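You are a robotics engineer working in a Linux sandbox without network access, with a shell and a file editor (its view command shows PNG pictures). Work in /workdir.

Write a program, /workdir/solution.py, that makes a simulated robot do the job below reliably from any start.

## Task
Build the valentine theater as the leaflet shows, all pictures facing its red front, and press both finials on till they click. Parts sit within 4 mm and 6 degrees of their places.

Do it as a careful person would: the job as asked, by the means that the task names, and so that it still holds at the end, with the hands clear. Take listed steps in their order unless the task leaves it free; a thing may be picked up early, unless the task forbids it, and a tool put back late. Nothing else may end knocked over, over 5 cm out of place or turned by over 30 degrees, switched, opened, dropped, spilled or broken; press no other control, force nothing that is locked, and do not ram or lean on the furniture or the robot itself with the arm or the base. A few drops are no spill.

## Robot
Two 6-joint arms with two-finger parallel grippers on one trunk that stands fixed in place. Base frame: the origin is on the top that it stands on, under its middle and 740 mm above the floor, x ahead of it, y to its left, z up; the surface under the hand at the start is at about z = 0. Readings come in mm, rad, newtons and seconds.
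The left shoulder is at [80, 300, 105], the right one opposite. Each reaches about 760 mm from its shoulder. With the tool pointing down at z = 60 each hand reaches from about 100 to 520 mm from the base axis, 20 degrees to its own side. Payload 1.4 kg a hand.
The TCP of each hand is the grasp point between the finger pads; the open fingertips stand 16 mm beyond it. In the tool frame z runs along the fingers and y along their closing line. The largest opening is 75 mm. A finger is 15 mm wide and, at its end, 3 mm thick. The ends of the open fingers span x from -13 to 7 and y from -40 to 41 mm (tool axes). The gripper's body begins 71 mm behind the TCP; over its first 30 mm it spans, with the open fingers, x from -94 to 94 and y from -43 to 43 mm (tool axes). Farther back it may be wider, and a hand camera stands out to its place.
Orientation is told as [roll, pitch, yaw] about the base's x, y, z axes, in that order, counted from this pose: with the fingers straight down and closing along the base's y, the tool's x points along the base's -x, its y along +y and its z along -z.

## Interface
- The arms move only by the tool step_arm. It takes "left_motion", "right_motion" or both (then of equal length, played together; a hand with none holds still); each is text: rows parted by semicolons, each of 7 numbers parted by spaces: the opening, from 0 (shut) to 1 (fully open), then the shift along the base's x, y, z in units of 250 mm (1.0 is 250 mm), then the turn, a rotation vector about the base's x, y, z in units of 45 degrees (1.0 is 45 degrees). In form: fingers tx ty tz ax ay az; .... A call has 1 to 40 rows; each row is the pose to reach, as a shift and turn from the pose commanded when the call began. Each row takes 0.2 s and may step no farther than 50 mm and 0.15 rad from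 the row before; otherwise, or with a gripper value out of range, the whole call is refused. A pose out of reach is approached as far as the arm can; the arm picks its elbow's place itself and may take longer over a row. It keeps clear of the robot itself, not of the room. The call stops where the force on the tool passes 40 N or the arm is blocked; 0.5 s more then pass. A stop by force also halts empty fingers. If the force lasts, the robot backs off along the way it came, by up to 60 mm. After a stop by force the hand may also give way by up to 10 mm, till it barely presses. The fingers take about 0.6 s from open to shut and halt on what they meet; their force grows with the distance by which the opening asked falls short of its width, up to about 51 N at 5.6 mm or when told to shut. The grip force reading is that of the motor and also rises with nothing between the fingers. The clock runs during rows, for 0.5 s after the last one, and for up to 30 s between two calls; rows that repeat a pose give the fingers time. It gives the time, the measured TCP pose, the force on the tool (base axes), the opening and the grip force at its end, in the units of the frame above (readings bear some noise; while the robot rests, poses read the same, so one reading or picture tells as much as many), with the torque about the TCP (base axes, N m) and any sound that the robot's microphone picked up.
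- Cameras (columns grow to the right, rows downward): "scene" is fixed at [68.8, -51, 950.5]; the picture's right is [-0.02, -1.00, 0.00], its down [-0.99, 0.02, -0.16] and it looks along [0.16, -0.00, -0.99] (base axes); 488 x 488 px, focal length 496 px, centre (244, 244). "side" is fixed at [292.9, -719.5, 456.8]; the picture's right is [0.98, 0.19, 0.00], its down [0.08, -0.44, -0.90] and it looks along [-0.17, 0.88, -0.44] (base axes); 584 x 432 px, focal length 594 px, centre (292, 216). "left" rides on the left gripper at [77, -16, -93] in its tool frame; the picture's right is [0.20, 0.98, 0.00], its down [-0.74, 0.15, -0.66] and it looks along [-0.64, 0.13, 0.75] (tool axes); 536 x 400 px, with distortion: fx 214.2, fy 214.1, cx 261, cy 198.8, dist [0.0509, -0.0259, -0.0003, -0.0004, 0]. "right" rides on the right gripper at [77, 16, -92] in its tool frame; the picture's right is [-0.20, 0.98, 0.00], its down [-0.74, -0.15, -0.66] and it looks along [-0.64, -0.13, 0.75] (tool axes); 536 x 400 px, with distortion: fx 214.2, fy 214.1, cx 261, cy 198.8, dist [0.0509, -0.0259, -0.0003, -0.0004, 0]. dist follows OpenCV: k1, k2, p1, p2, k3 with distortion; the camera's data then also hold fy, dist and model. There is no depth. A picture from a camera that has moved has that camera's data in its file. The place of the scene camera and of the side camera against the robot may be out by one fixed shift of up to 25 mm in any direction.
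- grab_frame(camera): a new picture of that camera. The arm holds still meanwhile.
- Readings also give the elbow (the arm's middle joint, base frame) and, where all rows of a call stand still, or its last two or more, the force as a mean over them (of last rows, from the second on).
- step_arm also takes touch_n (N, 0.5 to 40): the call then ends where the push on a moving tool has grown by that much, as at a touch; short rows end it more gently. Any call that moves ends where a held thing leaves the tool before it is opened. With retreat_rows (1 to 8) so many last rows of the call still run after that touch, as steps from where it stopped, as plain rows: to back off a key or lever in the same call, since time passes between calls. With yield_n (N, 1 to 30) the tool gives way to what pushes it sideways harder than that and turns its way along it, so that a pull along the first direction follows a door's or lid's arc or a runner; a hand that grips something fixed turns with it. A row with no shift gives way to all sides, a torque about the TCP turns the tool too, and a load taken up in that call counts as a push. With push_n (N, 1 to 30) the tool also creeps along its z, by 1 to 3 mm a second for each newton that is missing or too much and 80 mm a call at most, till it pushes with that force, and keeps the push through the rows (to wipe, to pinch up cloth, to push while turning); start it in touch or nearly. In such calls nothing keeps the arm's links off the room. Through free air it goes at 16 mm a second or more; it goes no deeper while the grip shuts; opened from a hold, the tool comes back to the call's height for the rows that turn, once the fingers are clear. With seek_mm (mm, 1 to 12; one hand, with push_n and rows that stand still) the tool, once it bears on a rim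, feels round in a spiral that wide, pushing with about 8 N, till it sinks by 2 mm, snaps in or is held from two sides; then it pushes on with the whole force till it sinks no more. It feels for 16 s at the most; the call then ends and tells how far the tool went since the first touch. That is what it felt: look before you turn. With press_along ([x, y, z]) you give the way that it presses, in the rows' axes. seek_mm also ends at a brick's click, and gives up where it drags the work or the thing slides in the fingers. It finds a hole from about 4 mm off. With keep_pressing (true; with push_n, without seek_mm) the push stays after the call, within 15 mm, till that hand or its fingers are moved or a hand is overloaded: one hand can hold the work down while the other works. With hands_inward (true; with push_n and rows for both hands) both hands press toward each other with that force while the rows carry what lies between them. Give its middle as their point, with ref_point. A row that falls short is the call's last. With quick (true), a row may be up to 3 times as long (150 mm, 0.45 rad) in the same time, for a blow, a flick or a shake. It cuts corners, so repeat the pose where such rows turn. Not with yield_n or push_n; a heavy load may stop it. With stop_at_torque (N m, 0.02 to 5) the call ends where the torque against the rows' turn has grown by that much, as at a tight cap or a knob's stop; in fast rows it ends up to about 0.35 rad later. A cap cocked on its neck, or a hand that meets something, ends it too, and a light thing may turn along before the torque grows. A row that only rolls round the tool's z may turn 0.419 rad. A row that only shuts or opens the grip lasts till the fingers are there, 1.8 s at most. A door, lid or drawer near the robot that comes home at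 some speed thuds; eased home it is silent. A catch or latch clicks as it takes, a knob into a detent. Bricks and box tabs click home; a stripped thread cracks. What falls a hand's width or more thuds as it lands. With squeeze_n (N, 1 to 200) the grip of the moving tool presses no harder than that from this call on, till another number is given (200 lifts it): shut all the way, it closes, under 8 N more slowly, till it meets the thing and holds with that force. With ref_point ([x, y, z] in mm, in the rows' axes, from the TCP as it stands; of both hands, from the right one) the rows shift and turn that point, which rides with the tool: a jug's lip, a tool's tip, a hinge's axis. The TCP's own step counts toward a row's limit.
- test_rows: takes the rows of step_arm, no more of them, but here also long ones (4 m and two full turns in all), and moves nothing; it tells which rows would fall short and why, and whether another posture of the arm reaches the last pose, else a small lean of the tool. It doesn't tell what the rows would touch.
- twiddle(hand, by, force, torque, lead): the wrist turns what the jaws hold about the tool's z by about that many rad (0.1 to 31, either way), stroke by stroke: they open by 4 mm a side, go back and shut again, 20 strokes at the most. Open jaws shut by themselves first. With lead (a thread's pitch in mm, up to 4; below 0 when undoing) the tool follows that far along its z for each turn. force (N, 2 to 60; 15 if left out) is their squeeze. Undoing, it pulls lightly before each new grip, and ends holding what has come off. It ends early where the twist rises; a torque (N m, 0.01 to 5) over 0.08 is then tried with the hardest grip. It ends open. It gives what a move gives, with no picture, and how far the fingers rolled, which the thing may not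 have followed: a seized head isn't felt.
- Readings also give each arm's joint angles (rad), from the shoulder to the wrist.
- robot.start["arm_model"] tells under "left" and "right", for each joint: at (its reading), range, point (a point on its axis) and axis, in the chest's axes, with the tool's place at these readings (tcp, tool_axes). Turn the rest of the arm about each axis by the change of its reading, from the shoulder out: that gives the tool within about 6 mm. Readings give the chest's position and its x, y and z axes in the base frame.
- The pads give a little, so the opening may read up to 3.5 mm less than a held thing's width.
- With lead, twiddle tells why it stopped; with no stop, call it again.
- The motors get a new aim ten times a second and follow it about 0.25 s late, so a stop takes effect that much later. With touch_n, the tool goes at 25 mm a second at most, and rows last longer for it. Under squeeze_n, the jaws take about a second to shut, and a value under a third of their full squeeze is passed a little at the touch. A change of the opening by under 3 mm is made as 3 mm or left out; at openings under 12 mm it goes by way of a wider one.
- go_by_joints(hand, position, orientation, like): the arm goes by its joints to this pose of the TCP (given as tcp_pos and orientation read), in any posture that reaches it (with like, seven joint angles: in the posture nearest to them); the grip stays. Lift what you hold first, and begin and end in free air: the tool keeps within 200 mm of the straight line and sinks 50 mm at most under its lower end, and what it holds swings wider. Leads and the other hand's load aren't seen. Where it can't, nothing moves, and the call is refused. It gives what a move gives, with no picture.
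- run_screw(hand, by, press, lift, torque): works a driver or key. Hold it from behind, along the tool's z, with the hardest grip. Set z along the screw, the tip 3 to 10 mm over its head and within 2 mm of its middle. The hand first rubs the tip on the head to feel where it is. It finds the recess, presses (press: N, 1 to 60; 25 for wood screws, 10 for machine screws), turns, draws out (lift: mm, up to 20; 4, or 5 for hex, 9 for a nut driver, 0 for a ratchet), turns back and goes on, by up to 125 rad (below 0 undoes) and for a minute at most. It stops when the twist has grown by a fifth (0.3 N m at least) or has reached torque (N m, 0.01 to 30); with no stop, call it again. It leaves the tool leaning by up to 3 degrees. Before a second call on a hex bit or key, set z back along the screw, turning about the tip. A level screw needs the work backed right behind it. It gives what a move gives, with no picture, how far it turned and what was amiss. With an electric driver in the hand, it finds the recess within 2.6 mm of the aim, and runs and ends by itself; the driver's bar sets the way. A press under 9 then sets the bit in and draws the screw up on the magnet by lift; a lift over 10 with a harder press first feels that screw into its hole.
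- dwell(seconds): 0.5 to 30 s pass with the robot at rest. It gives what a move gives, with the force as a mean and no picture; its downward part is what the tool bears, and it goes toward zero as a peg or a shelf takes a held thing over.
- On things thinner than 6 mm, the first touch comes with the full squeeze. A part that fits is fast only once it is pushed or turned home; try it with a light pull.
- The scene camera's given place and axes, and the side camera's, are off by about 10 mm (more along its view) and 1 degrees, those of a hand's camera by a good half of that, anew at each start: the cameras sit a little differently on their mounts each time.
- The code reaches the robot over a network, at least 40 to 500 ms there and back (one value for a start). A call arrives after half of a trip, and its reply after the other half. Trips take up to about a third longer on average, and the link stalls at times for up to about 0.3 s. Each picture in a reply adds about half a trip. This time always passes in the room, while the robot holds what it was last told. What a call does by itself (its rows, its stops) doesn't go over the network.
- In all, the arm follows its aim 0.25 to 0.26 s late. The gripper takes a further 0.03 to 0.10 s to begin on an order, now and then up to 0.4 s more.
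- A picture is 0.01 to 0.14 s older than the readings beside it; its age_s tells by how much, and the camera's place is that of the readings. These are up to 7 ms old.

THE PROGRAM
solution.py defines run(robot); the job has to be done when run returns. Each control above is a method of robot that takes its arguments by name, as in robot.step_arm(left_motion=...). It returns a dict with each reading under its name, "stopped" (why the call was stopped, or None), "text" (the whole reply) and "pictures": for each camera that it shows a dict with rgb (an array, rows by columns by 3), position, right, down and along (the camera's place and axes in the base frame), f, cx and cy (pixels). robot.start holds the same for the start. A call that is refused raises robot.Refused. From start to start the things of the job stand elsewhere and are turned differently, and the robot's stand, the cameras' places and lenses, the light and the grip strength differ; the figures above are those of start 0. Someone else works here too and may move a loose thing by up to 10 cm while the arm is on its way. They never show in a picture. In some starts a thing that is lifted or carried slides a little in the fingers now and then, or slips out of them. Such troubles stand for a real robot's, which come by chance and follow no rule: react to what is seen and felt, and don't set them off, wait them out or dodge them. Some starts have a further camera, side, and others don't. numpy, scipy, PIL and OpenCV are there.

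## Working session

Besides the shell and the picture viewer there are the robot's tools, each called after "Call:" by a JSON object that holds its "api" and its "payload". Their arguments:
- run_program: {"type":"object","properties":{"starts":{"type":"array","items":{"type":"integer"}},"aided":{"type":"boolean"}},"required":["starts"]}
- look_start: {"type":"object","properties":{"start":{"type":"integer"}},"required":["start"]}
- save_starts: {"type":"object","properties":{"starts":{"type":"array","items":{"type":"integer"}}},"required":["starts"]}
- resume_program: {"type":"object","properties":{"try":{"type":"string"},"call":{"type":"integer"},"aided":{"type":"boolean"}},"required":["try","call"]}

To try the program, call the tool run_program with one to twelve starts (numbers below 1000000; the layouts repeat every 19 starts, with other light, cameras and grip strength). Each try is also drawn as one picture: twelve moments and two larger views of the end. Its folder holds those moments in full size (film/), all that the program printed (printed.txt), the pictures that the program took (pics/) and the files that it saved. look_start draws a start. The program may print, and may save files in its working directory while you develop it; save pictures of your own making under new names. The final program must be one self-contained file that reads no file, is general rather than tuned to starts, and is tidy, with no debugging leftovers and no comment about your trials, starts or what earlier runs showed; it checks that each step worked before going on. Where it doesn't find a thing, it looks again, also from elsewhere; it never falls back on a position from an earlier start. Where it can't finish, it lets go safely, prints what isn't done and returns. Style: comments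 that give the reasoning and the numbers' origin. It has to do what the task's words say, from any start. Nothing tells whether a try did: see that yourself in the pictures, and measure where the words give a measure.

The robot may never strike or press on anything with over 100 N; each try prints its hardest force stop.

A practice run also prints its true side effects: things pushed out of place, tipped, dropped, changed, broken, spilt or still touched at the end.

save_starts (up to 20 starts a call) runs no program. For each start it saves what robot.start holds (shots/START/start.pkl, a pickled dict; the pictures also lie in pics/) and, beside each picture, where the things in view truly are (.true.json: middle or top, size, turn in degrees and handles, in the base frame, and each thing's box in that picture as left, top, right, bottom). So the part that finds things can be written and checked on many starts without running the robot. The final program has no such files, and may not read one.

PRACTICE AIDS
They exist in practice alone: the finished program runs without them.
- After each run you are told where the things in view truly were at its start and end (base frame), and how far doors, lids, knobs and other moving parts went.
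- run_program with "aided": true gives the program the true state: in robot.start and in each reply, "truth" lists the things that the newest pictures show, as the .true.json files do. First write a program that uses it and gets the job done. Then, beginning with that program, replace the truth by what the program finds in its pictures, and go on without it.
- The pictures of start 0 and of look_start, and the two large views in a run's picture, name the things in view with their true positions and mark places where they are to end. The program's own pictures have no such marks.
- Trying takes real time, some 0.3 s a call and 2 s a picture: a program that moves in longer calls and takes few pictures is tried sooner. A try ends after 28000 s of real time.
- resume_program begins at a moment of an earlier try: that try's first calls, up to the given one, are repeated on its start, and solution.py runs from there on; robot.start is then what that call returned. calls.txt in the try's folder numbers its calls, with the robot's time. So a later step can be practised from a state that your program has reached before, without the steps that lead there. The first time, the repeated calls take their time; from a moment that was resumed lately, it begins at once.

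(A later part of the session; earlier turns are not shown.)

```bash
cd /workdir && cat src/k_job.py
```

```text
# ---------------------------------------------------------------- the job

STEPS = ('wall_a', 'wall_b', *CARDS, 'roof', 'finial_a', 'finial_b', 'cat', 'heart')  # as in the leaflet
# The parts that have no holder: their colour, the poses that they can lie in, and two points of theirs by
# which poses are told apart.
FINIAL = ('gold', [shift(0, 0, BOARD_TOP)] + [lying(a) for a in range(0, 360, 15)], [(0, 0, 0), (0, 0, 34)])
LOOSE = dict(roof=('red', [pose(rz(a), (0, 0, BOARD_TOP)) for a in range(-90, 90, 3)], [(66, 80, 0), (-66, -80, 0)]),
             finial_a=FINIAL, finial_b=FINIAL)
# Offsets (x, y, turn in degrees) to try when a part stays on its slot's rim, which takes it from about 1 mm off.
PECKS = np.array([(0, 0, 0), (0, 0, 0), (0.8, 0.6, 0), (-0.8, -0.6, 0), (0.8, -0.6, 0), (-0.8, 0.6, 0), (0, 0, 0.7), (0, 0, -0.7),
                  (1.8, 0, 0), (-1.8, 0, 0), (0, 1.6, 0), (0, -1.6, 0), (1.5, 1.3, 0), (-1.5, -1.3, 0), (1.5, -1.3, 0), (-1.5, 1.3, 0)])
# How a part may have moved since it was seen: in the fingers, on the board, and as it was let go.
SLID, PUSHED, DROPPED = spread((3, 0.7, 3), (1.5, 4, 1.5)), spread((3, 3, 0), (0, 0, 3)), spread((1, 1, 3), (2, 2, 1))


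class Place:
    """Where a part is to go: its possible poses as the belief has them now, the things that these depend on,
    and how far above them it first meets a rim."""

    def __init__(self, poses, anchors, depth):
        self.poses, self.anchors, self.depth = poses, anchors, depth
        self.rise = depth + 13


def seat_of(belief, part):
    """The part's place in the theater.  The right wall is turned round, so that its grooves face inward."""
    at = belief.pose

    def across(x, y, z):
        """The frame midway between this point of the left wall and its mirror image on the right one."""
        left, right = apply(at('wall_b'), (x, y, z)), apply(at('wall_a'), (-x, y, z))
        return pose(rz(math.atan2(right[0] - left[0], left[1] - right[1]) / DEG), (left + right) / 2)

    height, walls = WALL_TOP - SLOT_FLOOR, ['wall_a', 'wall_b']
    if part in walls:
        T = shift(MIDDLE, WALL_Y, SLOT_FLOOR) if part == 'wall_b' else pose(rz(180), (MIDDLE, -WALL_Y, SLOT_FLOOR))
        return Place(lambda: [at('stage') @ T], ['stage'], STAGE_TOP - SLOT_FLOOR)
    if part in CARDS:
        x, depth = GROOVE_STEP * (2 - CARDS.index(part)), WALL_TOP - STAGE_TOP
        return Place(lambda: [across(x, -0.8, height) @ shift(0, 0, -depth)], walls, depth)
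    if part == 'roof':
        return Place(lambda: [across(0, PEG_Y - WALL_Y, height) @ pose(rz(a)) for a in (0, 180)], walls, 18)
    if part == 'cat':
        return Place(lambda: [at('stage') @ shift(-70.05, -30, SLOT_FLOOR)], ['stage'], STAGE_TOP - SLOT_FLOOR)
    if part == 'heart':  # the roof may lie either way round, but the heart is to face the front
        return Place(lambda: [at('roof') @ pose(rz(180 * (at('roof')[0, :3] @ at('stage')[0, :3] < 0)), (0, 0, 4.5))], ['roof'], 15.5)
    wall = 'wall_b' if part == 'finial_a' else 'wall_a'
    return Place(lambda: [pose(rz(a), apply(at(wall), (0, PEG_Y - WALL_Y, ROOF_TOP - SLOT_FLOOR))) for a in range(0, 360, 15)], [wall], 13.5)


def grounded(part, T):
    """The pose T, raised or lowered onto the board or the table; over the board's edge, in between."""
    marks = apply(T, LOOSE[part][2])
    share = np.clip(off_board(marks.mean(0)) / (0.4 * norm(np.subtract(*marks))), 0, 1)
    foot = 0 if T[2, 2] > 0.5 else lying(0)[2, 3] - BOARD_TOP
    return pose(T[:3, :3], (*T[:2, 3], BOARD_TOP * (1 - share) + foot))


def rest_at(T):
    """A place on the board; the holders there are 12 mm high."""
    return Place(lambda: [T], ['board'], 12)


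class Job:
    def __init__(self, robot):
        self.belief = Belief()
        self.hands = Hands(robot, self.belief)
        self.eyes = Eyes(self.hands)
        self.origin, self.built = None, ['stage']
        # Where to begin looking for the loose parts: the free patches left and right of the stage's front.
        self.last_seen = {part: np.array([-90.0, 200 if part == 'roof' else -125]) for part in LOOSE}
        self.missed_at = np.full(2, np.inf)

    def prepare(self):
        self.origin = find_board(self.belief, self.hands.robot.start)
        for hand in SIDE:
            self.eyes.rise(hand)
        for hand in SIDE:
            self.eyes.calibrate(hand)
            self.park(hand)

    def park(self, hand):
        """High up and off to the side, out of the other arm's way and the scene camera's view."""
        T = self.origin @ pose(rz(25 * SIDE[hand]) @ ry(-40) @ DOWN, (300, 460 * SIDE[hand], 280))
        if norm(gap(T, self.belief.tool(hand))[:3]) > 30:
            self.hands.travel(hand, T)

    def clear_away(self):
        """Parks both hands, first the one that has a free way."""
        for hand in (*SIDE, 'left'):
            with contextlib.suppress(Trouble):
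                self.park(hand)

    def spot(self, part, view, radius):
        """Looks for a loose part by its colour, round where it was last seen.  Tells whether it is as believed,
        as far as this view shows; if not, it is moved in the belief, or forgotten."""
        belief, (colour, rests, marks) = self.belief, LOOSE[part]
        others = {name: body for name, body in belief.bodies(view.name).items() if name != part}
        was, middle, step = belief.value.get(part), self.last_seen[part], np.clip(radius / 70, 1, 2.2) * (1.5 if part == 'roof' else 1)
        rests = [grounded(part, shift(*middle, 0) @ rest) for rest in rests] + [was] * (was is not None)
        rests = [shift(*-middle, 0) @ rest for rest in rests]
        scores = cover(view, others, SHAPES[part].solids, colour, rests, middle, radius, step)
        (k, i, j), n = np.unravel_index(scores.argmax(), scores.shape), len(scores[0]) // 2
        T = grounded(part, shift(*middle + step * np.array([i - n, j - n]), 0) @ rests[k])
        if was is not None:
            stays, shown = scores[-1, n - 1:n + 2, n - 1:n + 2].max(), bare(view, apply(was, SHAPES[part].cloud), others)[0].mean()
            near = np.linalg.norm(apply(T, marks)[:, None] - apply(was, marks), axis=2).min(1).max() < 5 + 2 * step
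            if stays < 0.45 or not near: say('spot?', part, view.name, 'stays %.2f shown %.2f best %.2f' % (stays, shown, scores.max()), near)
            if (near or scores.max() < max(0.35, stays + 0.1)) and stays > 0.4 * shown - 0.1:
                return True
        belief.forget(part)
        say('spot', part, view.name, round(float(scores.max()), 2), T[:3, 3], round(heading(T)), 'lying' if T[2, 2] < 0.5 else '')
        if scores.max() > 0.35:
            edge = abs(off_board(apply(T, marks).mean(0))) < norm(np.subtract(*marks)) / 2  # it may lean on the board's edge
            belief.put(part, T, spread((2.5, 2.5, 0.1 + edge), (0.1 + 2 * edge, 0.1 + 2 * edge, 2 if part == 'roof' else 10)))
            belief.see([view], [part])
            self.last_seen[part] = apply(belief.pose(part), marks).mean(0)[:2]
        return False

    def survey(self):
        """With both arms out of the way, looks from above at what may have been moved."""
        self.clear_away()
        views = self.eyes.look('scene')
        self.eyes.follow(views, (self.built, PUSHED))
        for part in LOOSE:
            for radius in (150, 320) if part not in self.built else ():
                self.spot(part, views[0], radius)
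                if part in self.belief.value:
                    break

    def search(self, part):
        """Looks with the hands' cameras for a part that the scene camera doesn't show."""
        for hand in (*SIDE, *SIDE):
            for T in self.eyes.vantages(hand, np.r_[self.last_seen[part], 20], (260, 320), 50, 2):
                with contextlib.suppress(Trouble):
                    self.hands.travel(hand, T, margin=40)
                    views = self.eyes.look(hand)
                    self.belief.see(views)
                    self.spot(part, views[0], 150)
                if part in self.belief.value:
                    return
            self.park(hand)
        raise Trouble(f'the {part} is nowhere in sight')

    def sight(self, part, hand):
        """Makes sure, with the hand that is about to touch it, where the part is."""
        views, before = self.eyes.look(hand), self.belief.pose(part)
        fits = self.eyes.follow(views, ([part], PUSHED))
        say('approach', part, np.round(fits[part], 2), tw(gap(self.belief.pose(part), before)))
        # The hand's shadow can hide the colour, so a part that was found again at the same place is trusted.
        where = self.last_seen.get(part)
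        if part in LOOSE and norm(where - self.missed_at) > 5 and not self.spot(part, views[0], 25):
            self.missed_at = where
            raise Trouble(f'the {part} is not where it was seen')

    def sweep(self, part, hand, tools):
        self.hands.grip[hand] = Planner.FORK
        self.hands.travel(hand, tools[0])
        self.sight(part, hand)
        self.hands.settle(hand, tools[1], 1.0, 1.0)
        self.hands.slide(hand, *tools[2:], step=3)
        self.belief.forget(part)
        self.last_seen[part] = tools[-1][:2, 3]

    def take(self, part, hand, grasp):
        belief, hands = self.belief, self.hands
        hands.grip[hand] = grasp.opening
        hands.travel(hand, from_above(belief.pose(part) @ grasp.T)[0])
        for k in (1, 2):
            self.sight(part, hand)
            way = from_above(belief.pose(part) @ grasp.T)
            hands.settle(hand, way[k - 1], 1.5, 1.0)
            hands.settle(hand, way[k], 1.0, 0.7)
        T = inv(belief.tool(hand)) @ belief.pose(part)
        width = hands.fingers(hand, 0, squeeze_n=grasp.squeeze)
        say('width', width, hands.reply[hand + '_grasp_force'], hands.reply[hand + '_ft_force'], tw(gap(T, inv(grasp.T))))
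        if not max(1.0, grasp.width - 4 - 20 * grasp.rough) < width < grasp.width + 3 + 8 * grasp.rough:
            hands.fingers(hand, grasp.opening)
            raise Trouble(f'the fingers closed to {width:.0f} mm on the {part}')
        # The pads center the part between them, and turn a plate flat against them.
        x, _, z = apply(T, grasp.spot)
        ball = part.startswith('finial')
        R = T[:3, :3] if ball else rot(np.cross(T[:3, :3] @ grasp.T[:3, 1], (0, 1, 0))) @ T[:3, :3]
        belief.holder[part] = hand
        belief.set(part, pose(R, (x, 0, z)) @ inv(shift(*grasp.spot)), spread(0, 0))
        belief.loosen([part], spread((0.7, 0.3, 0.7), (0.6, 0.8, 0.6)) + ball * spread(0, 1) + grasp.rough * spread((2, 0.5, 0.5), (2, 2, 12)))

    def draw_out(self, part, hand):
        """Lifts the held part straight up till it is clear of all, and looks how it sits in the fingers."""
        belief, space = self.belief, self.hands.space(hand)
        cloud = apply(belief.pose(part), SHAPES[part].cloud)
        up = next((up for up in range(2, 130, 4) if space.blocks.distance(cloud + (0, 0, up)).min() > 10), 26)
        self.hands.slide(hand, shift(0, 0, up) @ belief.tool(hand))
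        before = belief.value[part]
        fits = self.eyes.follow(self.eyes.look(hand), ([part], SLID))
        say('lifted', up, np.round(fits[part], 2), tw(gap(belief.value[part], before)), belief.opening[hand])

    def bring(self, part, hand, grasp, place):
        """Carries the part over its place and has the other hand look on.  Gives the number of the pose taken."""
        belief, hands = self.belief, self.hands
        held = copy.copy(grasp)
        held.T = inv(belief.value[part])
        grade, k = Planner(belief, part, place).best_seat(hand, held)
        say('bring', round(grade, 2), k)
        if grade == 0:
            raise Trouble(f'as the {part} is held, its place is out of reach')
        hands.travel(hand, shift(0, 0, place.rise) @ place.poses()[k] @ held.T)

        def rows(trial):
            """How the state shifts the part's corners against what it is to meet."""
            own = trial.rows(part)
            return np.concatenate([(own - carry(trial.pose(part)[:3, 3] - trial.pose(anchor)[:3, 3]) @ trial.rows(anchor))
                                   * np.c_[[1, 1, 0.5, 25, 25, 50 * (not part.startswith('finial'))]] for anchor in place.anchors])

        tool = shift(0, 0, grasp.short) @ place.poses()[k] @ held.T
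        below = [(T, ranges) for T in (*withdrawal(tool)[::3], shift(0, 0, place.rise / 2 - grasp.short) @ tool) for ranges in hand_boxes(hand, grasp.opening)]
        mouth = place.poses()[k][:3, 3] + (0, 0, place.depth + 5)
        if not self.eyes.watch(OTHER[hand], mouth, [part, *place.anchors], rows, below): say('NO WATCH')
        return k

    def feel(self, part, hand, seat, heights, limit, give=0.0):
        """Lowers the part toward these heights over the seat, till it pushes with limit newtons (3, once it
        is down) or stays over 2.3 mm behind.  It gives way sideways by a share of what it is pushed aside.
        Tells how high it then is."""
        belief, hands = self.belief, self.hands
        free, log = hands.lift(hand), []
        for height in heights:
            goal = shift(0, 0, height) @ seat
            aside = gap(belief.pose(part), goal) * (1, 1, 0, 1, 1, 1)
            hands.play(hand, hands.line(hand, [nudge(goal, give * aside) @ inv(belief.value[part])], 4))
            now = belief.pose(part)[2, 3] - seat[2, 3]
            log.append((round(float(now), 1), round(hands.lift(hand) - free, 1)))
            if hands.lift(hand) - free > (limit if now > 2.2 else 3) or now - height > limit / 2:
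                break
        say('feel', log[-6:], 'max', max(f for _, f in log), tw(gap(belief.pose(part), seat)))
        self.jolt()
        return now

    def jolt(self):
        """The stage stands loose, so a touch may have shifted all that is built, and each part within its play."""
        self.belief.loosen(self.built, spread((0.3, 0.3, 0), (0, 0, 0.15)))
        for part in self.built[1:]:
            self.belief.loosen([part], spread((0.1, 0.1, 0), (0.05, 0.03, 0.03)))

    def check(self, part):
        """Looks with both hands how the held part and the theater stand to each other."""
        return self.eyes.follow(self.eyes.look(*SIDE), ([part], SLID), (self.built, PUSHED))[part]

    def enter(self, part, hand, place, k):
        """Gets the part's foot past the rim, by light touches: from some 6 N on it would turn in the fingers.
        The cat, which is held by its edges, turns at any touch."""
        belief, hands, depth = self.belief, self.hands, place.depth
        hands.slide(hand, shift(0, 0, depth + 8) @ place.poses()[k] @ inv(belief.value[part]))
        for number, (x, y, turn) in enumerate(PECKS * belief.rng.choice((-1, 1), 3)):
            before = belief.value[part]
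            fit = self.check(part) if number % 2 == 0 or part == 'cat' else 0
            say('hover', np.array((x, y, turn)), np.round(fit, 2), 'moved', tw(gap(belief.value[part], before)), 'off', tw(gap(belief.pose(part), place.poses()[k])))
            seat = shift(x, y, 0) @ place.poses()[k] @ pose(rz(turn))
            for height in (5, 3.2, 1.8):
                hands.slide(hand, shift(0, 0, depth + height) @ seat @ inv(belief.value[part]))
            say('   at', tw(gap(belief.pose(part), seat)))
            if self.feel(part, hand, seat, depth - np.arange(0, 7.3, 1.2), 4.5) < depth - 4:
                return
            hands.play(hand, hands.line(hand, [shift(0, 0, depth + 7) @ seat @ inv(belief.value[part])], 4))
        raise Trouble(f"the {part} doesn't go into its place")

    def lower(self, part, hand, place, k, short):
        """Slides the part home, or to short of there: it has to meet no firm stop before that height."""
        belief, hands = self.belief, self.hands
        for attempt in range(4):
            seat = shift(0, 0, short) @ place.poses()[k]
            now = belief.pose(part)[2, 3] - seat[2, 3]
            heights = [*np.arange(now - 4, 5, -9), *np.arange(min(now - 1, 4), -1.5 if short else -7, -1.5)]
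            height = self.feel(part, hand, seat, heights, 6 + 2 * attempt, 0.4)
            hands.play(hand, hands.line(hand, [shift(0, 0, height) @ seat @ inv(belief.value[part])]))  # takes the push off
            if abs(height) < 2.2 or (attempt > 0 and 0 < height < 5):  # a part that jams so far in drops home once let go
                return
            belief.strain(hand)
            say('lowered', np.round(self.check(part), 2), tw(gap(belief.pose(part), place.poses()[k])))
        raise Trouble(f'the {part} stops {height:.0f} mm above its place')

    def press(self, part, hand, place, k):
        """Presses a finial down its peg till it clicks.  The wrist is so soft that an aim straight down would
        drag the theater sideways, so the aim is set off by what each joint gives."""
        belief, hands = self.belief, self.hands
        seat = place.poses()[k]
        self.feel(part, hand, seat, np.arange(5.5, 0, -1.2), 3)
        tool, start, drift, clicked = belief.tool(hand), hands.aim[hand], np.zeros(6), False
        for newtons in np.arange(3, 34, 1.5):
            sunk = shift(0, 0, min(0, belief.tool(hand)[2, 3] - tool[2, 3])) @ tool
            hands.play(hand, [nudge(hands.as_read(hand, sunk, newtons * (SERVO + FLEX)), drift)] * 2)
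            drift += 0.4 * gap(hands.as_read(hand, sunk, newtons * FLEX), hands.reading[hand]) * (1, 1, 0, 1, 1, 1)
            say('press', newtons, tw(gap(belief.pose(part), seat)), np.array(hands.reply[hand + '_ft_force']), tw(drift))
            if 'snap' in hands.reply.get('heard', '') or 'click' in hands.reply.get('heard', ''):
                clicked = True
                break
        hands.play(hand, hands.line(hand, [shift(0, 0, 0.5 - clicked * (tool[2, 3] - (seat @ inv(belief.value[part]))[2, 3])) @ tool], 4))
        say('eased', tw(gap(belief.pose(part), seat)), np.array(hands.reply[hand + '_ft_force']))
        for _ in range(4):
            self.jolt()
        if not clicked:
            raise Trouble(f"the {part} doesn't click")

    def set_down(self, part, hand, grasp, place):
        belief, hands, resting = self.belief, self.hands, place.anchors == ['board']
        self.draw_out(part, hand)
        k = self.bring(part, hand, grasp, place)
        mark(self, part + ' over')
        self.enter(part, hand, place, k)
        if part.startswith('finial') and not resting:
            self.press(part, hand, place, k)
        else:
            self.lower(part, hand, place, k, grasp.short * (not resting))
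        T = place.poses()[k]
        belief.put(part, T, spread((0.35, 0.35, 0.15), (0.15, 0.15, 0.3)) + resting * PUSHED / 9)
        hands.fingers(hand, grasp.opening)
        hands.slide(hand, *(from_above(belief.tool(hand))[:1] if resting else withdrawal(belief.tool(hand))[1:]))
        fits = self.eyes.follow(self.eyes.look(*SIDE), ([part], DROPPED), (self.built + [part] * (not resting), PUSHED))
        off = gap(belief.pose(part), place.poses()[k])
        say('left', part, np.round(fits[part], 2), tw(off))
        if resting:
            self.last_seen[part] = apply(T, SHAPES[part].cloud).mean(0)[:2]
        elif off[2] > 3 and fits[part][0] > 0.4 and not part.startswith('finial'):
            raise Trouble(f'the {part} stands {off[2]:.0f} mm too high')
        else:
            self.built.append(part)

    def advance(self, part):
        """Brings the part to its seat, or to where it can be taken in a better way."""
        belief = self.belief
        self.survey()
        mark(self, part)
        if part not in belief.value:
            self.search(part)
        seat, source = seat_of(belief, part), rest_at(belief.pose(part))
        planner = Planner(belief, part, seat)
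        plan = planner.plan()
        if plan is None and part.startswith('finial'):
            say('PLAN sweep')
            return self.sweep(part, *planner.sweep())
        if plan is None:
            raise Trouble(f'no hand can bring the {part} to its place')
        hand, grasp, rest = plan
        say('PLAN', part, hand, desc(grasp), grasp.short, grasp.rough, None if rest is None else (rest[:2, 3], round(heading(rest))))
        self.take(part, hand, grasp)
        # If it won't go to its place as it is held, it is put back, to be taken anew.
        for place in [seat if rest is None else rest_at(rest)] * 3 + [source] * 2:
            try:
                return self.set_down(part, hand, grasp, place)
            except Trouble as trouble:
                if part not in belief.holder:
                    raise
                say('TROUBLE', trouble)
        self.let_go(part, hand, grasp.opening)
        raise Trouble(f'the {part} could not be put back')

    def let_go(self, part, hand, opening):
        """Lowers the held part till it touches something, and leaves it there."""
        belief, hands = self.belief, self.hands
        height = apply(belief.pose(part), SHAPES[part].cloud)[:, 2].min()
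        with contextlib.suppress(Trouble):
            hands.play(hand, hands.line(hand, [shift(0, 0, -height) @ belief.tool(hand)]), touch_n=8)
        belief.put(part, belief.pose(part), PUSHED + DROPPED)
        hands.fingers(hand, opening)

    def back_off(self):
        """Takes a hand that is close to things up from them."""
        for hand in SIDE:
            if self.hands.space(hand).clearance(self.belief.angles_for(hand, self.belief.tool(hand)))[0] < 8:
                with contextlib.suppress(Trouble):
                    self.hands.slide(hand, shift(0, 0, 22) @ self.belief.tool(hand))

    def build(self, part):
        """Tells whether the part got to its seat."""
        for _ in range(12):
            if part in self.built:
                break
            try:
                self.advance(part)
            except Dropped:
                raise
            except Trouble as trouble:
                say('TROUBLE', trouble)
                self.back_off()
        return part in self.built
```

```bash
cd /workdir && cat src/a_geom.py src/b_model.py
```

```text
"""Builds the valentine theater.

The arms' readings are off by millimetres and degrees, and the parts fit with about 0.4 mm to a side.  So all
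is measured by eye: a model of the kit is laid over the edges in every picture, and one Kalman filter learns
from that where the parts are and how each arm errs.  What is left over is found by feel.

Lengths are in mm.  Places are told in the board's frame: the origin on the table under the board's middle,
x from the red front toward the leaflet, y to the left, z up.  A part's own frame has its origin in the middle
of its foot, and the board's axes when it stands with its picture to the front.
"""
import contextlib
import copy
import itertools
import math

import cv2
import numpy as np
from scipy.ndimage import gaussian_filter1d
from scipy.spatial import ConvexHull
from scipy.spatial.transform import Rotation

# ---------------------------------------------------------------- poses
# A pose is a 4 x 4 matrix; a twist is a shift and a rotation vector, six numbers.

DEG = math.pi / 180
DOWN = np.diag([-1.0, 1.0, -1.0])  # the tool's axes with the fingers straight down


def rot(vector):
    return cv2.Rodrigues(np.asarray(vector, float))[0]


def rx(degrees):
    return rot([degrees * DEG, 0, 0])


def ry(degrees):
    return rot([0, degrees * DEG, 0])


def rz(degrees):
    return rot([0, 0, degrees * DEG])


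def pose(R=None, at=(0, 0, 0)):
    T = np.eye(4)
    if R is not None:
        T[:3, :3] = R
    T[:3, 3] = at
    return T


def shift(x, y, z):
    return pose(None, (x, y, z))


def inv(T):
    return pose(T[:3, :3].T, -T[:3, :3].T @ T[:3, 3])


def apply(T, points):
    return np.asarray(points, float) @ T[:3, :3].T + T[:3, 3]


def nudge(T, twist):
    """T shifted, and turned about its own origin."""
    return pose(rot(twist[3:]) @ T[:3, :3], T[:3, 3] + twist[:3])


def gap(A, B):
    """The twist that nudges B onto A."""
    return np.r_[A[:3, 3] - B[:3, 3], Rotation.from_matrix(A[:3, :3] @ B[:3, :3].T).as_rotvec()]


def carry(arm):
    """Turns a twist about one point into the twist about a second point, which lies at arm from the first."""
    M = np.eye(6)
    M[:3, 3:] = [[0, arm[2], -arm[1]], [-arm[2], 0, arm[0]], [arm[1], -arm[0], 0]]
    return M


def both(R):
    """Turns a twist's two halves by R."""
    return np.kron(np.eye(2), R)


def spread(mm, degrees):
    """The covariance of a twist with these standard deviations (one for all axes, or three)."""
    return np.diag(np.r_[np.ones(3) * mm, np.ones(3) * degrees * DEG] ** 2)


def heading(T):
    return math.atan2(T[1, 0], T[0, 0]) / DEG


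def norm(vector):
    return float(np.linalg.norm(vector))


# ---------------------------------------------------------------- the kit and the hand
# Sizes were measured by fitting these shapes to many close views.  Colours need only be about right: they
# tell which way an edge's contrast goes.

COLOURS = dict(table=(158, 147, 130), room=(165, 158, 143), paper=(210, 201, 180), black=(80, 77, 73),
               board=(196, 172, 132), holder=(178, 155, 118), stage=(200, 160, 114), slot=(122, 94, 70),
               red=(172, 77, 78), hole=(85, 58, 54), wall=(248, 229, 196), hearts=(227, 199, 186),
               groove=(95, 86, 75), peg=(215, 160, 100), gold=(165, 127, 65), heart=(227, 193, 112),
               rim=(200, 188, 170), back=(175, 150, 122), pink=(235, 188, 180), yellow=(215, 188, 105),
               curtain=(155, 72, 74), blue=(150, 190, 212), green=(112, 143, 108),
               cat=(218, 202, 185), cut=(160, 148, 132), dress=(172, 80, 90))


class Solid:
    """The convex hull of some points.  Without a colour it only hides what is behind it.  Of a smooth one
    just the outline shows.  xp='red' paints the face that looks along +x, yn='red' the one along -y."""

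    def __init__(self, points, colour, smooth=False, edges=True, **faces):
        self.points = np.array(points, float)
        hull = ConvexHull(self.points)
        _, first, face = np.unique(np.round(hull.equations, 4) + 0.0, axis=0, return_index=True, return_inverse=True)
        self.normals, self.offsets = hull.equations[first, :3], hull.equations[first, 3]
        self.smooth, self.painted = smooth, colour is not None
        self.colours = np.tile(np.array(COLOURS[colour or 'black'], float), (len(first), 1))
        for (axis, sign), paint in faces.items():
            self.colours[self.normals[:, 'xyz'.index(axis)] * (1 if sign == 'p' else -1) > 0.9] = COLOURS[paint]
        face = face.ravel()
        found = [(*np.delete(corners, k), face[i], face[j]) for i, corners in enumerate(hull.simplices)
                 for k, j in enumerate(hull.neighbors[i]) if face[i] < face[j]]
        self.edges = np.array(found if edges and self.painted else [], int).reshape(-1, 4)  # 2 points, 2 faces


def box(xs, ys, zs, colour, **more):
    return Solid([(x, y, z) for x in xs for y in ys for z in zs], colour, **more)


def lathe(profile, colour, x=0, y=0, sides=16):
    """An upright round solid from (radius, height) pairs."""
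    turns = np.arange(sides) * 2 * math.pi / sides
    return Solid([(x + r * math.cos(a), y + r * math.sin(a), z) for r, z in profile for a in turns], colour, smooth=True)


def cutout(outline, colour, xs=(-1.5, 1.5), **more):
    """A convex piece of sheet, or of the print on it, from its (y, z) outline."""
    return Solid([(x, y, z) for y, z in outline for x in xs], colour, **more)


class Shape:
    """What a thing looks like (solids), and the boxes (x, y and z ranges) that the arms keep clear of."""

    def __init__(self, solids, *boxes):
        self.solids = solids
        self.boxes = np.array(boxes, float).reshape(-1, 3, 2)
        grids = [np.meshgrid(*[np.linspace(a, b, 2 + int((b - a) / 16)) for a, b in ranges]) for ranges in self.boxes]
        self.cloud = np.concatenate([np.stack(g, -1).reshape(-1, 3) for g in grids]) if 0 < self.boxes.size < 20 else None


BOARD_TOP, SLOT_FLOOR, STAGE_TOP, WALL_TOP, ROOF_TOP = 6.0, 12.0, 26.0, 134.3, 138.8
MIDDLE, WALL_Y, PEG_Y, GROOVE_STEP = 10.1, 63.5, 66.1, 22.0  # of the built theater
BALL_Z = 24.4  # the middle of a finial's ball
RACK = dict(pink=-25, yellow=13, curtain=51, blue=89, green=127)  # x of the cards' holders, which are at y = -195
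CARDS = ('blue', 'yellow', 'green', 'pink', 'curtain')  # the leaflet's steps 3 to 7, from the back to the front


def stage_shape():
    # The top edges are rounded, so the slots' rims show 0.8 mm under the top.
    z, y0, y1, x0, x1 = (SLOT_FLOOR, 25.2), 56.64, 70.36, -51.9, 72.1
    return Shape([box((-86, 82), (-82, 82), (BOARD_TOP, SLOT_FLOOR), 'stage'),
                  box((-72, x1), (-y1, y1), (BOARD_TOP, SLOT_FLOOR + 0.05), 'slot', edges=False),
                  box((x0, x1), (-y0, y0), z, 'stage', yp='slot', yn='slot'),
                  box((x1, 82), (-y1, y1), z, 'stage', xn='slot'),
                  box((x0, 82), (y1, 82), z, 'stage', yn='slot'),
                  box((x0, 82), (-82, -y1), z, 'stage', yp='slot'),
                  box((-86, x0), (-18.5, 82), z, 'red', yn='hole', xp='hole'),
                  box((-86, x0), (-82, -41.5), z, 'red', yp='hole', xp='hole'),
                  box((-86, -71.85), (-41.5, -18.5), z, 'red', xp='hole'),
                  box((-68.3, x0), (-41.5, -18.5), z, 'red', xn='hole')],
                 ((-86, 82), (-82, 82), (BOARD_TOP, STAGE_TOP)))


def board_shape():
    solids = [box((-160, 160), (-300, 300), (0, BOARD_TOP), 'board')]
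    for s in (-1, 1):
        solids += [box((37, 107), (y + 7.8 * s, y + 15.6 * s), (BOARD_TOP, 16.7), 'holder') for y in (150, 230)]
        solids += [box((x + 2.1 * s, x + 8.1 * s), (y - 11, y + 11), (BOARD_TOP, 18.1), 'holder')
                   for x in RACK.values() for y in (-240, -150)]
        solids += [box((-100 + 2.1 * s, -100 + 8.1 * s), (y - 14, y + 14), (BOARD_TOP, 16), 'holder', edges=False)
                   for y in (-188, -262)]
    holders = [((37, 107), (y - 16, y + 16), (0, 17)) for y in (150, 230)] + [((-108, -92), (y - 14, y + 14), (0, 16)) for y in (-188, -262)]
    holders += [((x - 8, x + 8), (y - 11, y + 11), (0, 18)) for x in RACK.values() for y in (-240, -150)]
    return Shape(solids, ((-160, 160), (-300, 300), (0, BOARD_TOP)), *holders)


def wall_shape():
    cuts = [-61.9] + [k * GROOVE_STEP + s * 1.68 for k in range(-2, 3) for s in (-1, 1)] + [61.9]
    ribs = [box(cuts[2 * k:2 * k + 2], (-6.44, -0.8), (15, 122.3), 'wall',
                xn='groove' if k > 0 else 'wall', xp='groove' if k < 5 else 'wall') for k in range(6)]
    return Shape(ribs + [box((-61.9, 61.9), (-0.8, 6.72), (0, 122.3), 'wall', yp='hearts', yn='groove'),
                         box((-61.9, 61.9), (-6.44, -0.8), (0, 15), 'wall', zp='groove'),
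                         lathe([(3.55, 122.3), (3.55, 136.5), (2.8, 138.8), (1.2, 140)], 'peg', y=2.6)],
                 ((-62, 62), (-6.5, 6.5), (0, 122)), ((-3.5, 3.5), (-1, 6), (122, 140)))


def roof_shape():
    z = (4.45, 20)
    return Shape([box((-65.9, 65.9), (-80.2, 80.2), (0, 4.45), 'red'),
                  box((-8.9, 8.9), (10.3, 30.1), z, 'red', yn='hole'), box((-8.9, 8.9), (-30.1, -10.3), z, 'red', yp='hole'),
                  box((1.9, 8.9), (-10.3, 10.3), z, 'red', xn='hole'), box((-8.9, -1.9), (-10.3, 10.3), z, 'red', xp='hole'),
                  box((-1.9, 1.9), (-10.3, 10.3), (4.45, 4.6), 'hole', edges=False)]
                 + [lathe([(4.36, 3), (4.36, 4.47)], 'slot', y=y) for y in (-66.2, 66.2)],
                 ((-66, 66), (-80, 80), (0, 4.5)), ((-9, 9), (-30, 30), (4.5, 20.5)))


def card_shape(colour):
    return Shape([box((-1.5, 1.5), (-62, 62), (0, 108.1), 'rim', xn=colour, xp='back')], ((-1.5, 1.5), (-62, 62), (0, 108)))


def finial_shape():
    ball = [(9.95 * math.sin(a), BALL_Z - 9.95 * math.cos(a)) for a in np.radians(np.arange(30, 180, 20))]
    return Shape([lathe(ball, 'gold'), lathe([(8, 0), (8, 13), (5.3, 17)], 'gold')],
                 ((-7, 7), (-7, 7), (0, 15)), ((-9.5, 9.5), (-9.5, 9.5), (15, 34)))


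def cat_shape():
    def mirrored(*half):
        return [(s * y, z) for y, z in half for s in (-1, 1)]

    sheet = (mirrored((11, 0), (11, 18.9)), mirrored((4.9, 18.9), (4.9, 29)), mirrored((7, 29), (10, 32), (9.2, 45)),
             mirrored((9.2, 45), (11.4, 49.5), (8.3, 58)), mirrored((7.4, 58), (7.4, 67)),
             [(9.6, 66.5), (9, 71.5), (2, 74.5), (-6, 74), (-11.2, 70), (-9.5, 67)], [(-8, 29), (-12, 30), (-13.3, 36), (-9, 38)])
    printed = ((mirrored((6.5, 30.2), (8.9, 33), (8, 45)), 'dress'), (mirrored((8, 45), (10.1, 49.3), (7.3, 56.5), (4.5, 58)), 'dress'),
               (mirrored((5.9, 40.7), (5.9, 50.2)), 'cat'), (mirrored((1.3, 50.2), (4.2, 58.1)), 'cat'),
               ([(8.3, 67.8), (7, 71.5), (1, 73.2), (-5.5, 72.6), (-9.7, 70), (-9, 68.8)], 'dress'))
    return Shape([cutout(piece, 'cut', xn='cat', xp='back') for piece in sheet]
                 + [cutout(piece, colour, (-1.52 - 0.01 * k, -1.5)) for k, (piece, colour) in enumerate(printed)],
                 ((-1.5, 1.5), (-11.4, 11.4), (0, 75)))


def heart_shape():
    lobe = [(11.7 + 13.1 * math.cos(a), 45.2 + 13.1 * math.sin(a)) for a in np.radians(np.linspace(-43, 150, 10))] + [(0, 14)]
    return Shape([cutout([(-10, 0), (10, 0), (10, 25), (-10, 25)], 'heart')]
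                 + [cutout([(s * y, z) for y, z in lobe], 'heart') for s in (-1, 1)],
                 ((-1.5, 1.5), (-10, 10), (0, 26)), ((-1.5, 1.5), (-25, 25), (26, 58.5)))


SHAPES = dict(board=board_shape(), stage=stage_shape(), wall_a=wall_shape(), wall_b=wall_shape(), roof=roof_shape(),
              finial_a=finial_shape(), finial_b=finial_shape(), cat=cat_shape(), heart=heart_shape(),
              **{colour: card_shape(colour) for colour in CARDS})
# The table, the room's wall behind the leaflet, and the cloth to the left of the board.
SHAPES['room'] = Shape([box((-450, 420), (-700, 700), (-20, 0), 'table', edges=False)],
                       ((-900, 900), (-900, 900), (-50, 0)), ((400, 450), (-900, 900), (0, 900)),
                       ((-140, 160), (335, 540), (0, 55)), ((330, 375), (-215, 215), (0, 265)))
# The leaflet, in a frame whose x runs up its slope.
SHAPES['leaflet'] = Shape([box((0, 325), (-210, 210), (-3, 0), 'paper', edges=False)], ((0, 327), (-220, 220), (-40, 2)))
LEAFLET = pose(ry(-54.2), (168, 0, 0))

PADS = np.array([0, 0, 5.0])  # the middle between the pads, in the tool frame
# A finger's cross-sections in the tool frame: z, then its x range, then its y range outward from the pad.
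FINGER = np.array([(13.6, -6, 6.5, -0.2, 2.3), (-13.7, -28, 7.1, 0.5, 6.8), (-32, -43.7, 7.2, 1.4, 14.4),
                   (-53.4, -90, 7.3, 2.3, 23.2)])


def finger_solids(side):
    return [Solid([(x, side * y, z) for z, *ranges in FINGER[k:k + 2] for x in ranges[:2] for y in ranges[2:]], 'black')
            for k in range(3)] + [box((-95, 8), (side * 2, side * 26), (-72, -52), None)]


def finger_cloud():
    """Points on the finger that lies on the tool's +y side."""
    points = []
    for z in (15.5, 9, 2, -5, -13, -22, -32, -42, -52, -62):
        back, front, inner, outer = (np.interp(-z, -FINGER[:, 0], FINGER[:, k]) for k in range(1, 5))
        points += [(x, y, z) for x in np.linspace(back, front, 2 + int((front - back) / 14)) for y in (inner, outer)]
    return np.array(points)


FINGERS = {side: finger_solids(side) for side in (-1, 1)}
FINGER_CLOUD = finger_cloud()
PALM = [box((-94, 8), (-47, 47), (-90, -59), None), box((-88, -12), (-31, 31), (-200, -90), None)]
STALK = [Solid([(x + a, y + b, z + c) for x, y, z, r in ((-15, 0, -127, 6), (82, 0, -112, 28))
                for a in (-r, r) for b in (-r, r) for c in (-r, r)], None)]
# Balls (x, y, z, radius) round the rails, the motor and the camera's stalk.
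PALM_BALLS = np.array([(x, y, -75, 16) for x in (-78, -55, -32, -9) for y in (-31, -10, 10, 31)]
                      + [(-44, 0, -105, 33), (-44, 0, -135, 33), (-80, 0, -103, 19), (10, 0, -123, 13), (40, 0, -118, 16)], float)
```

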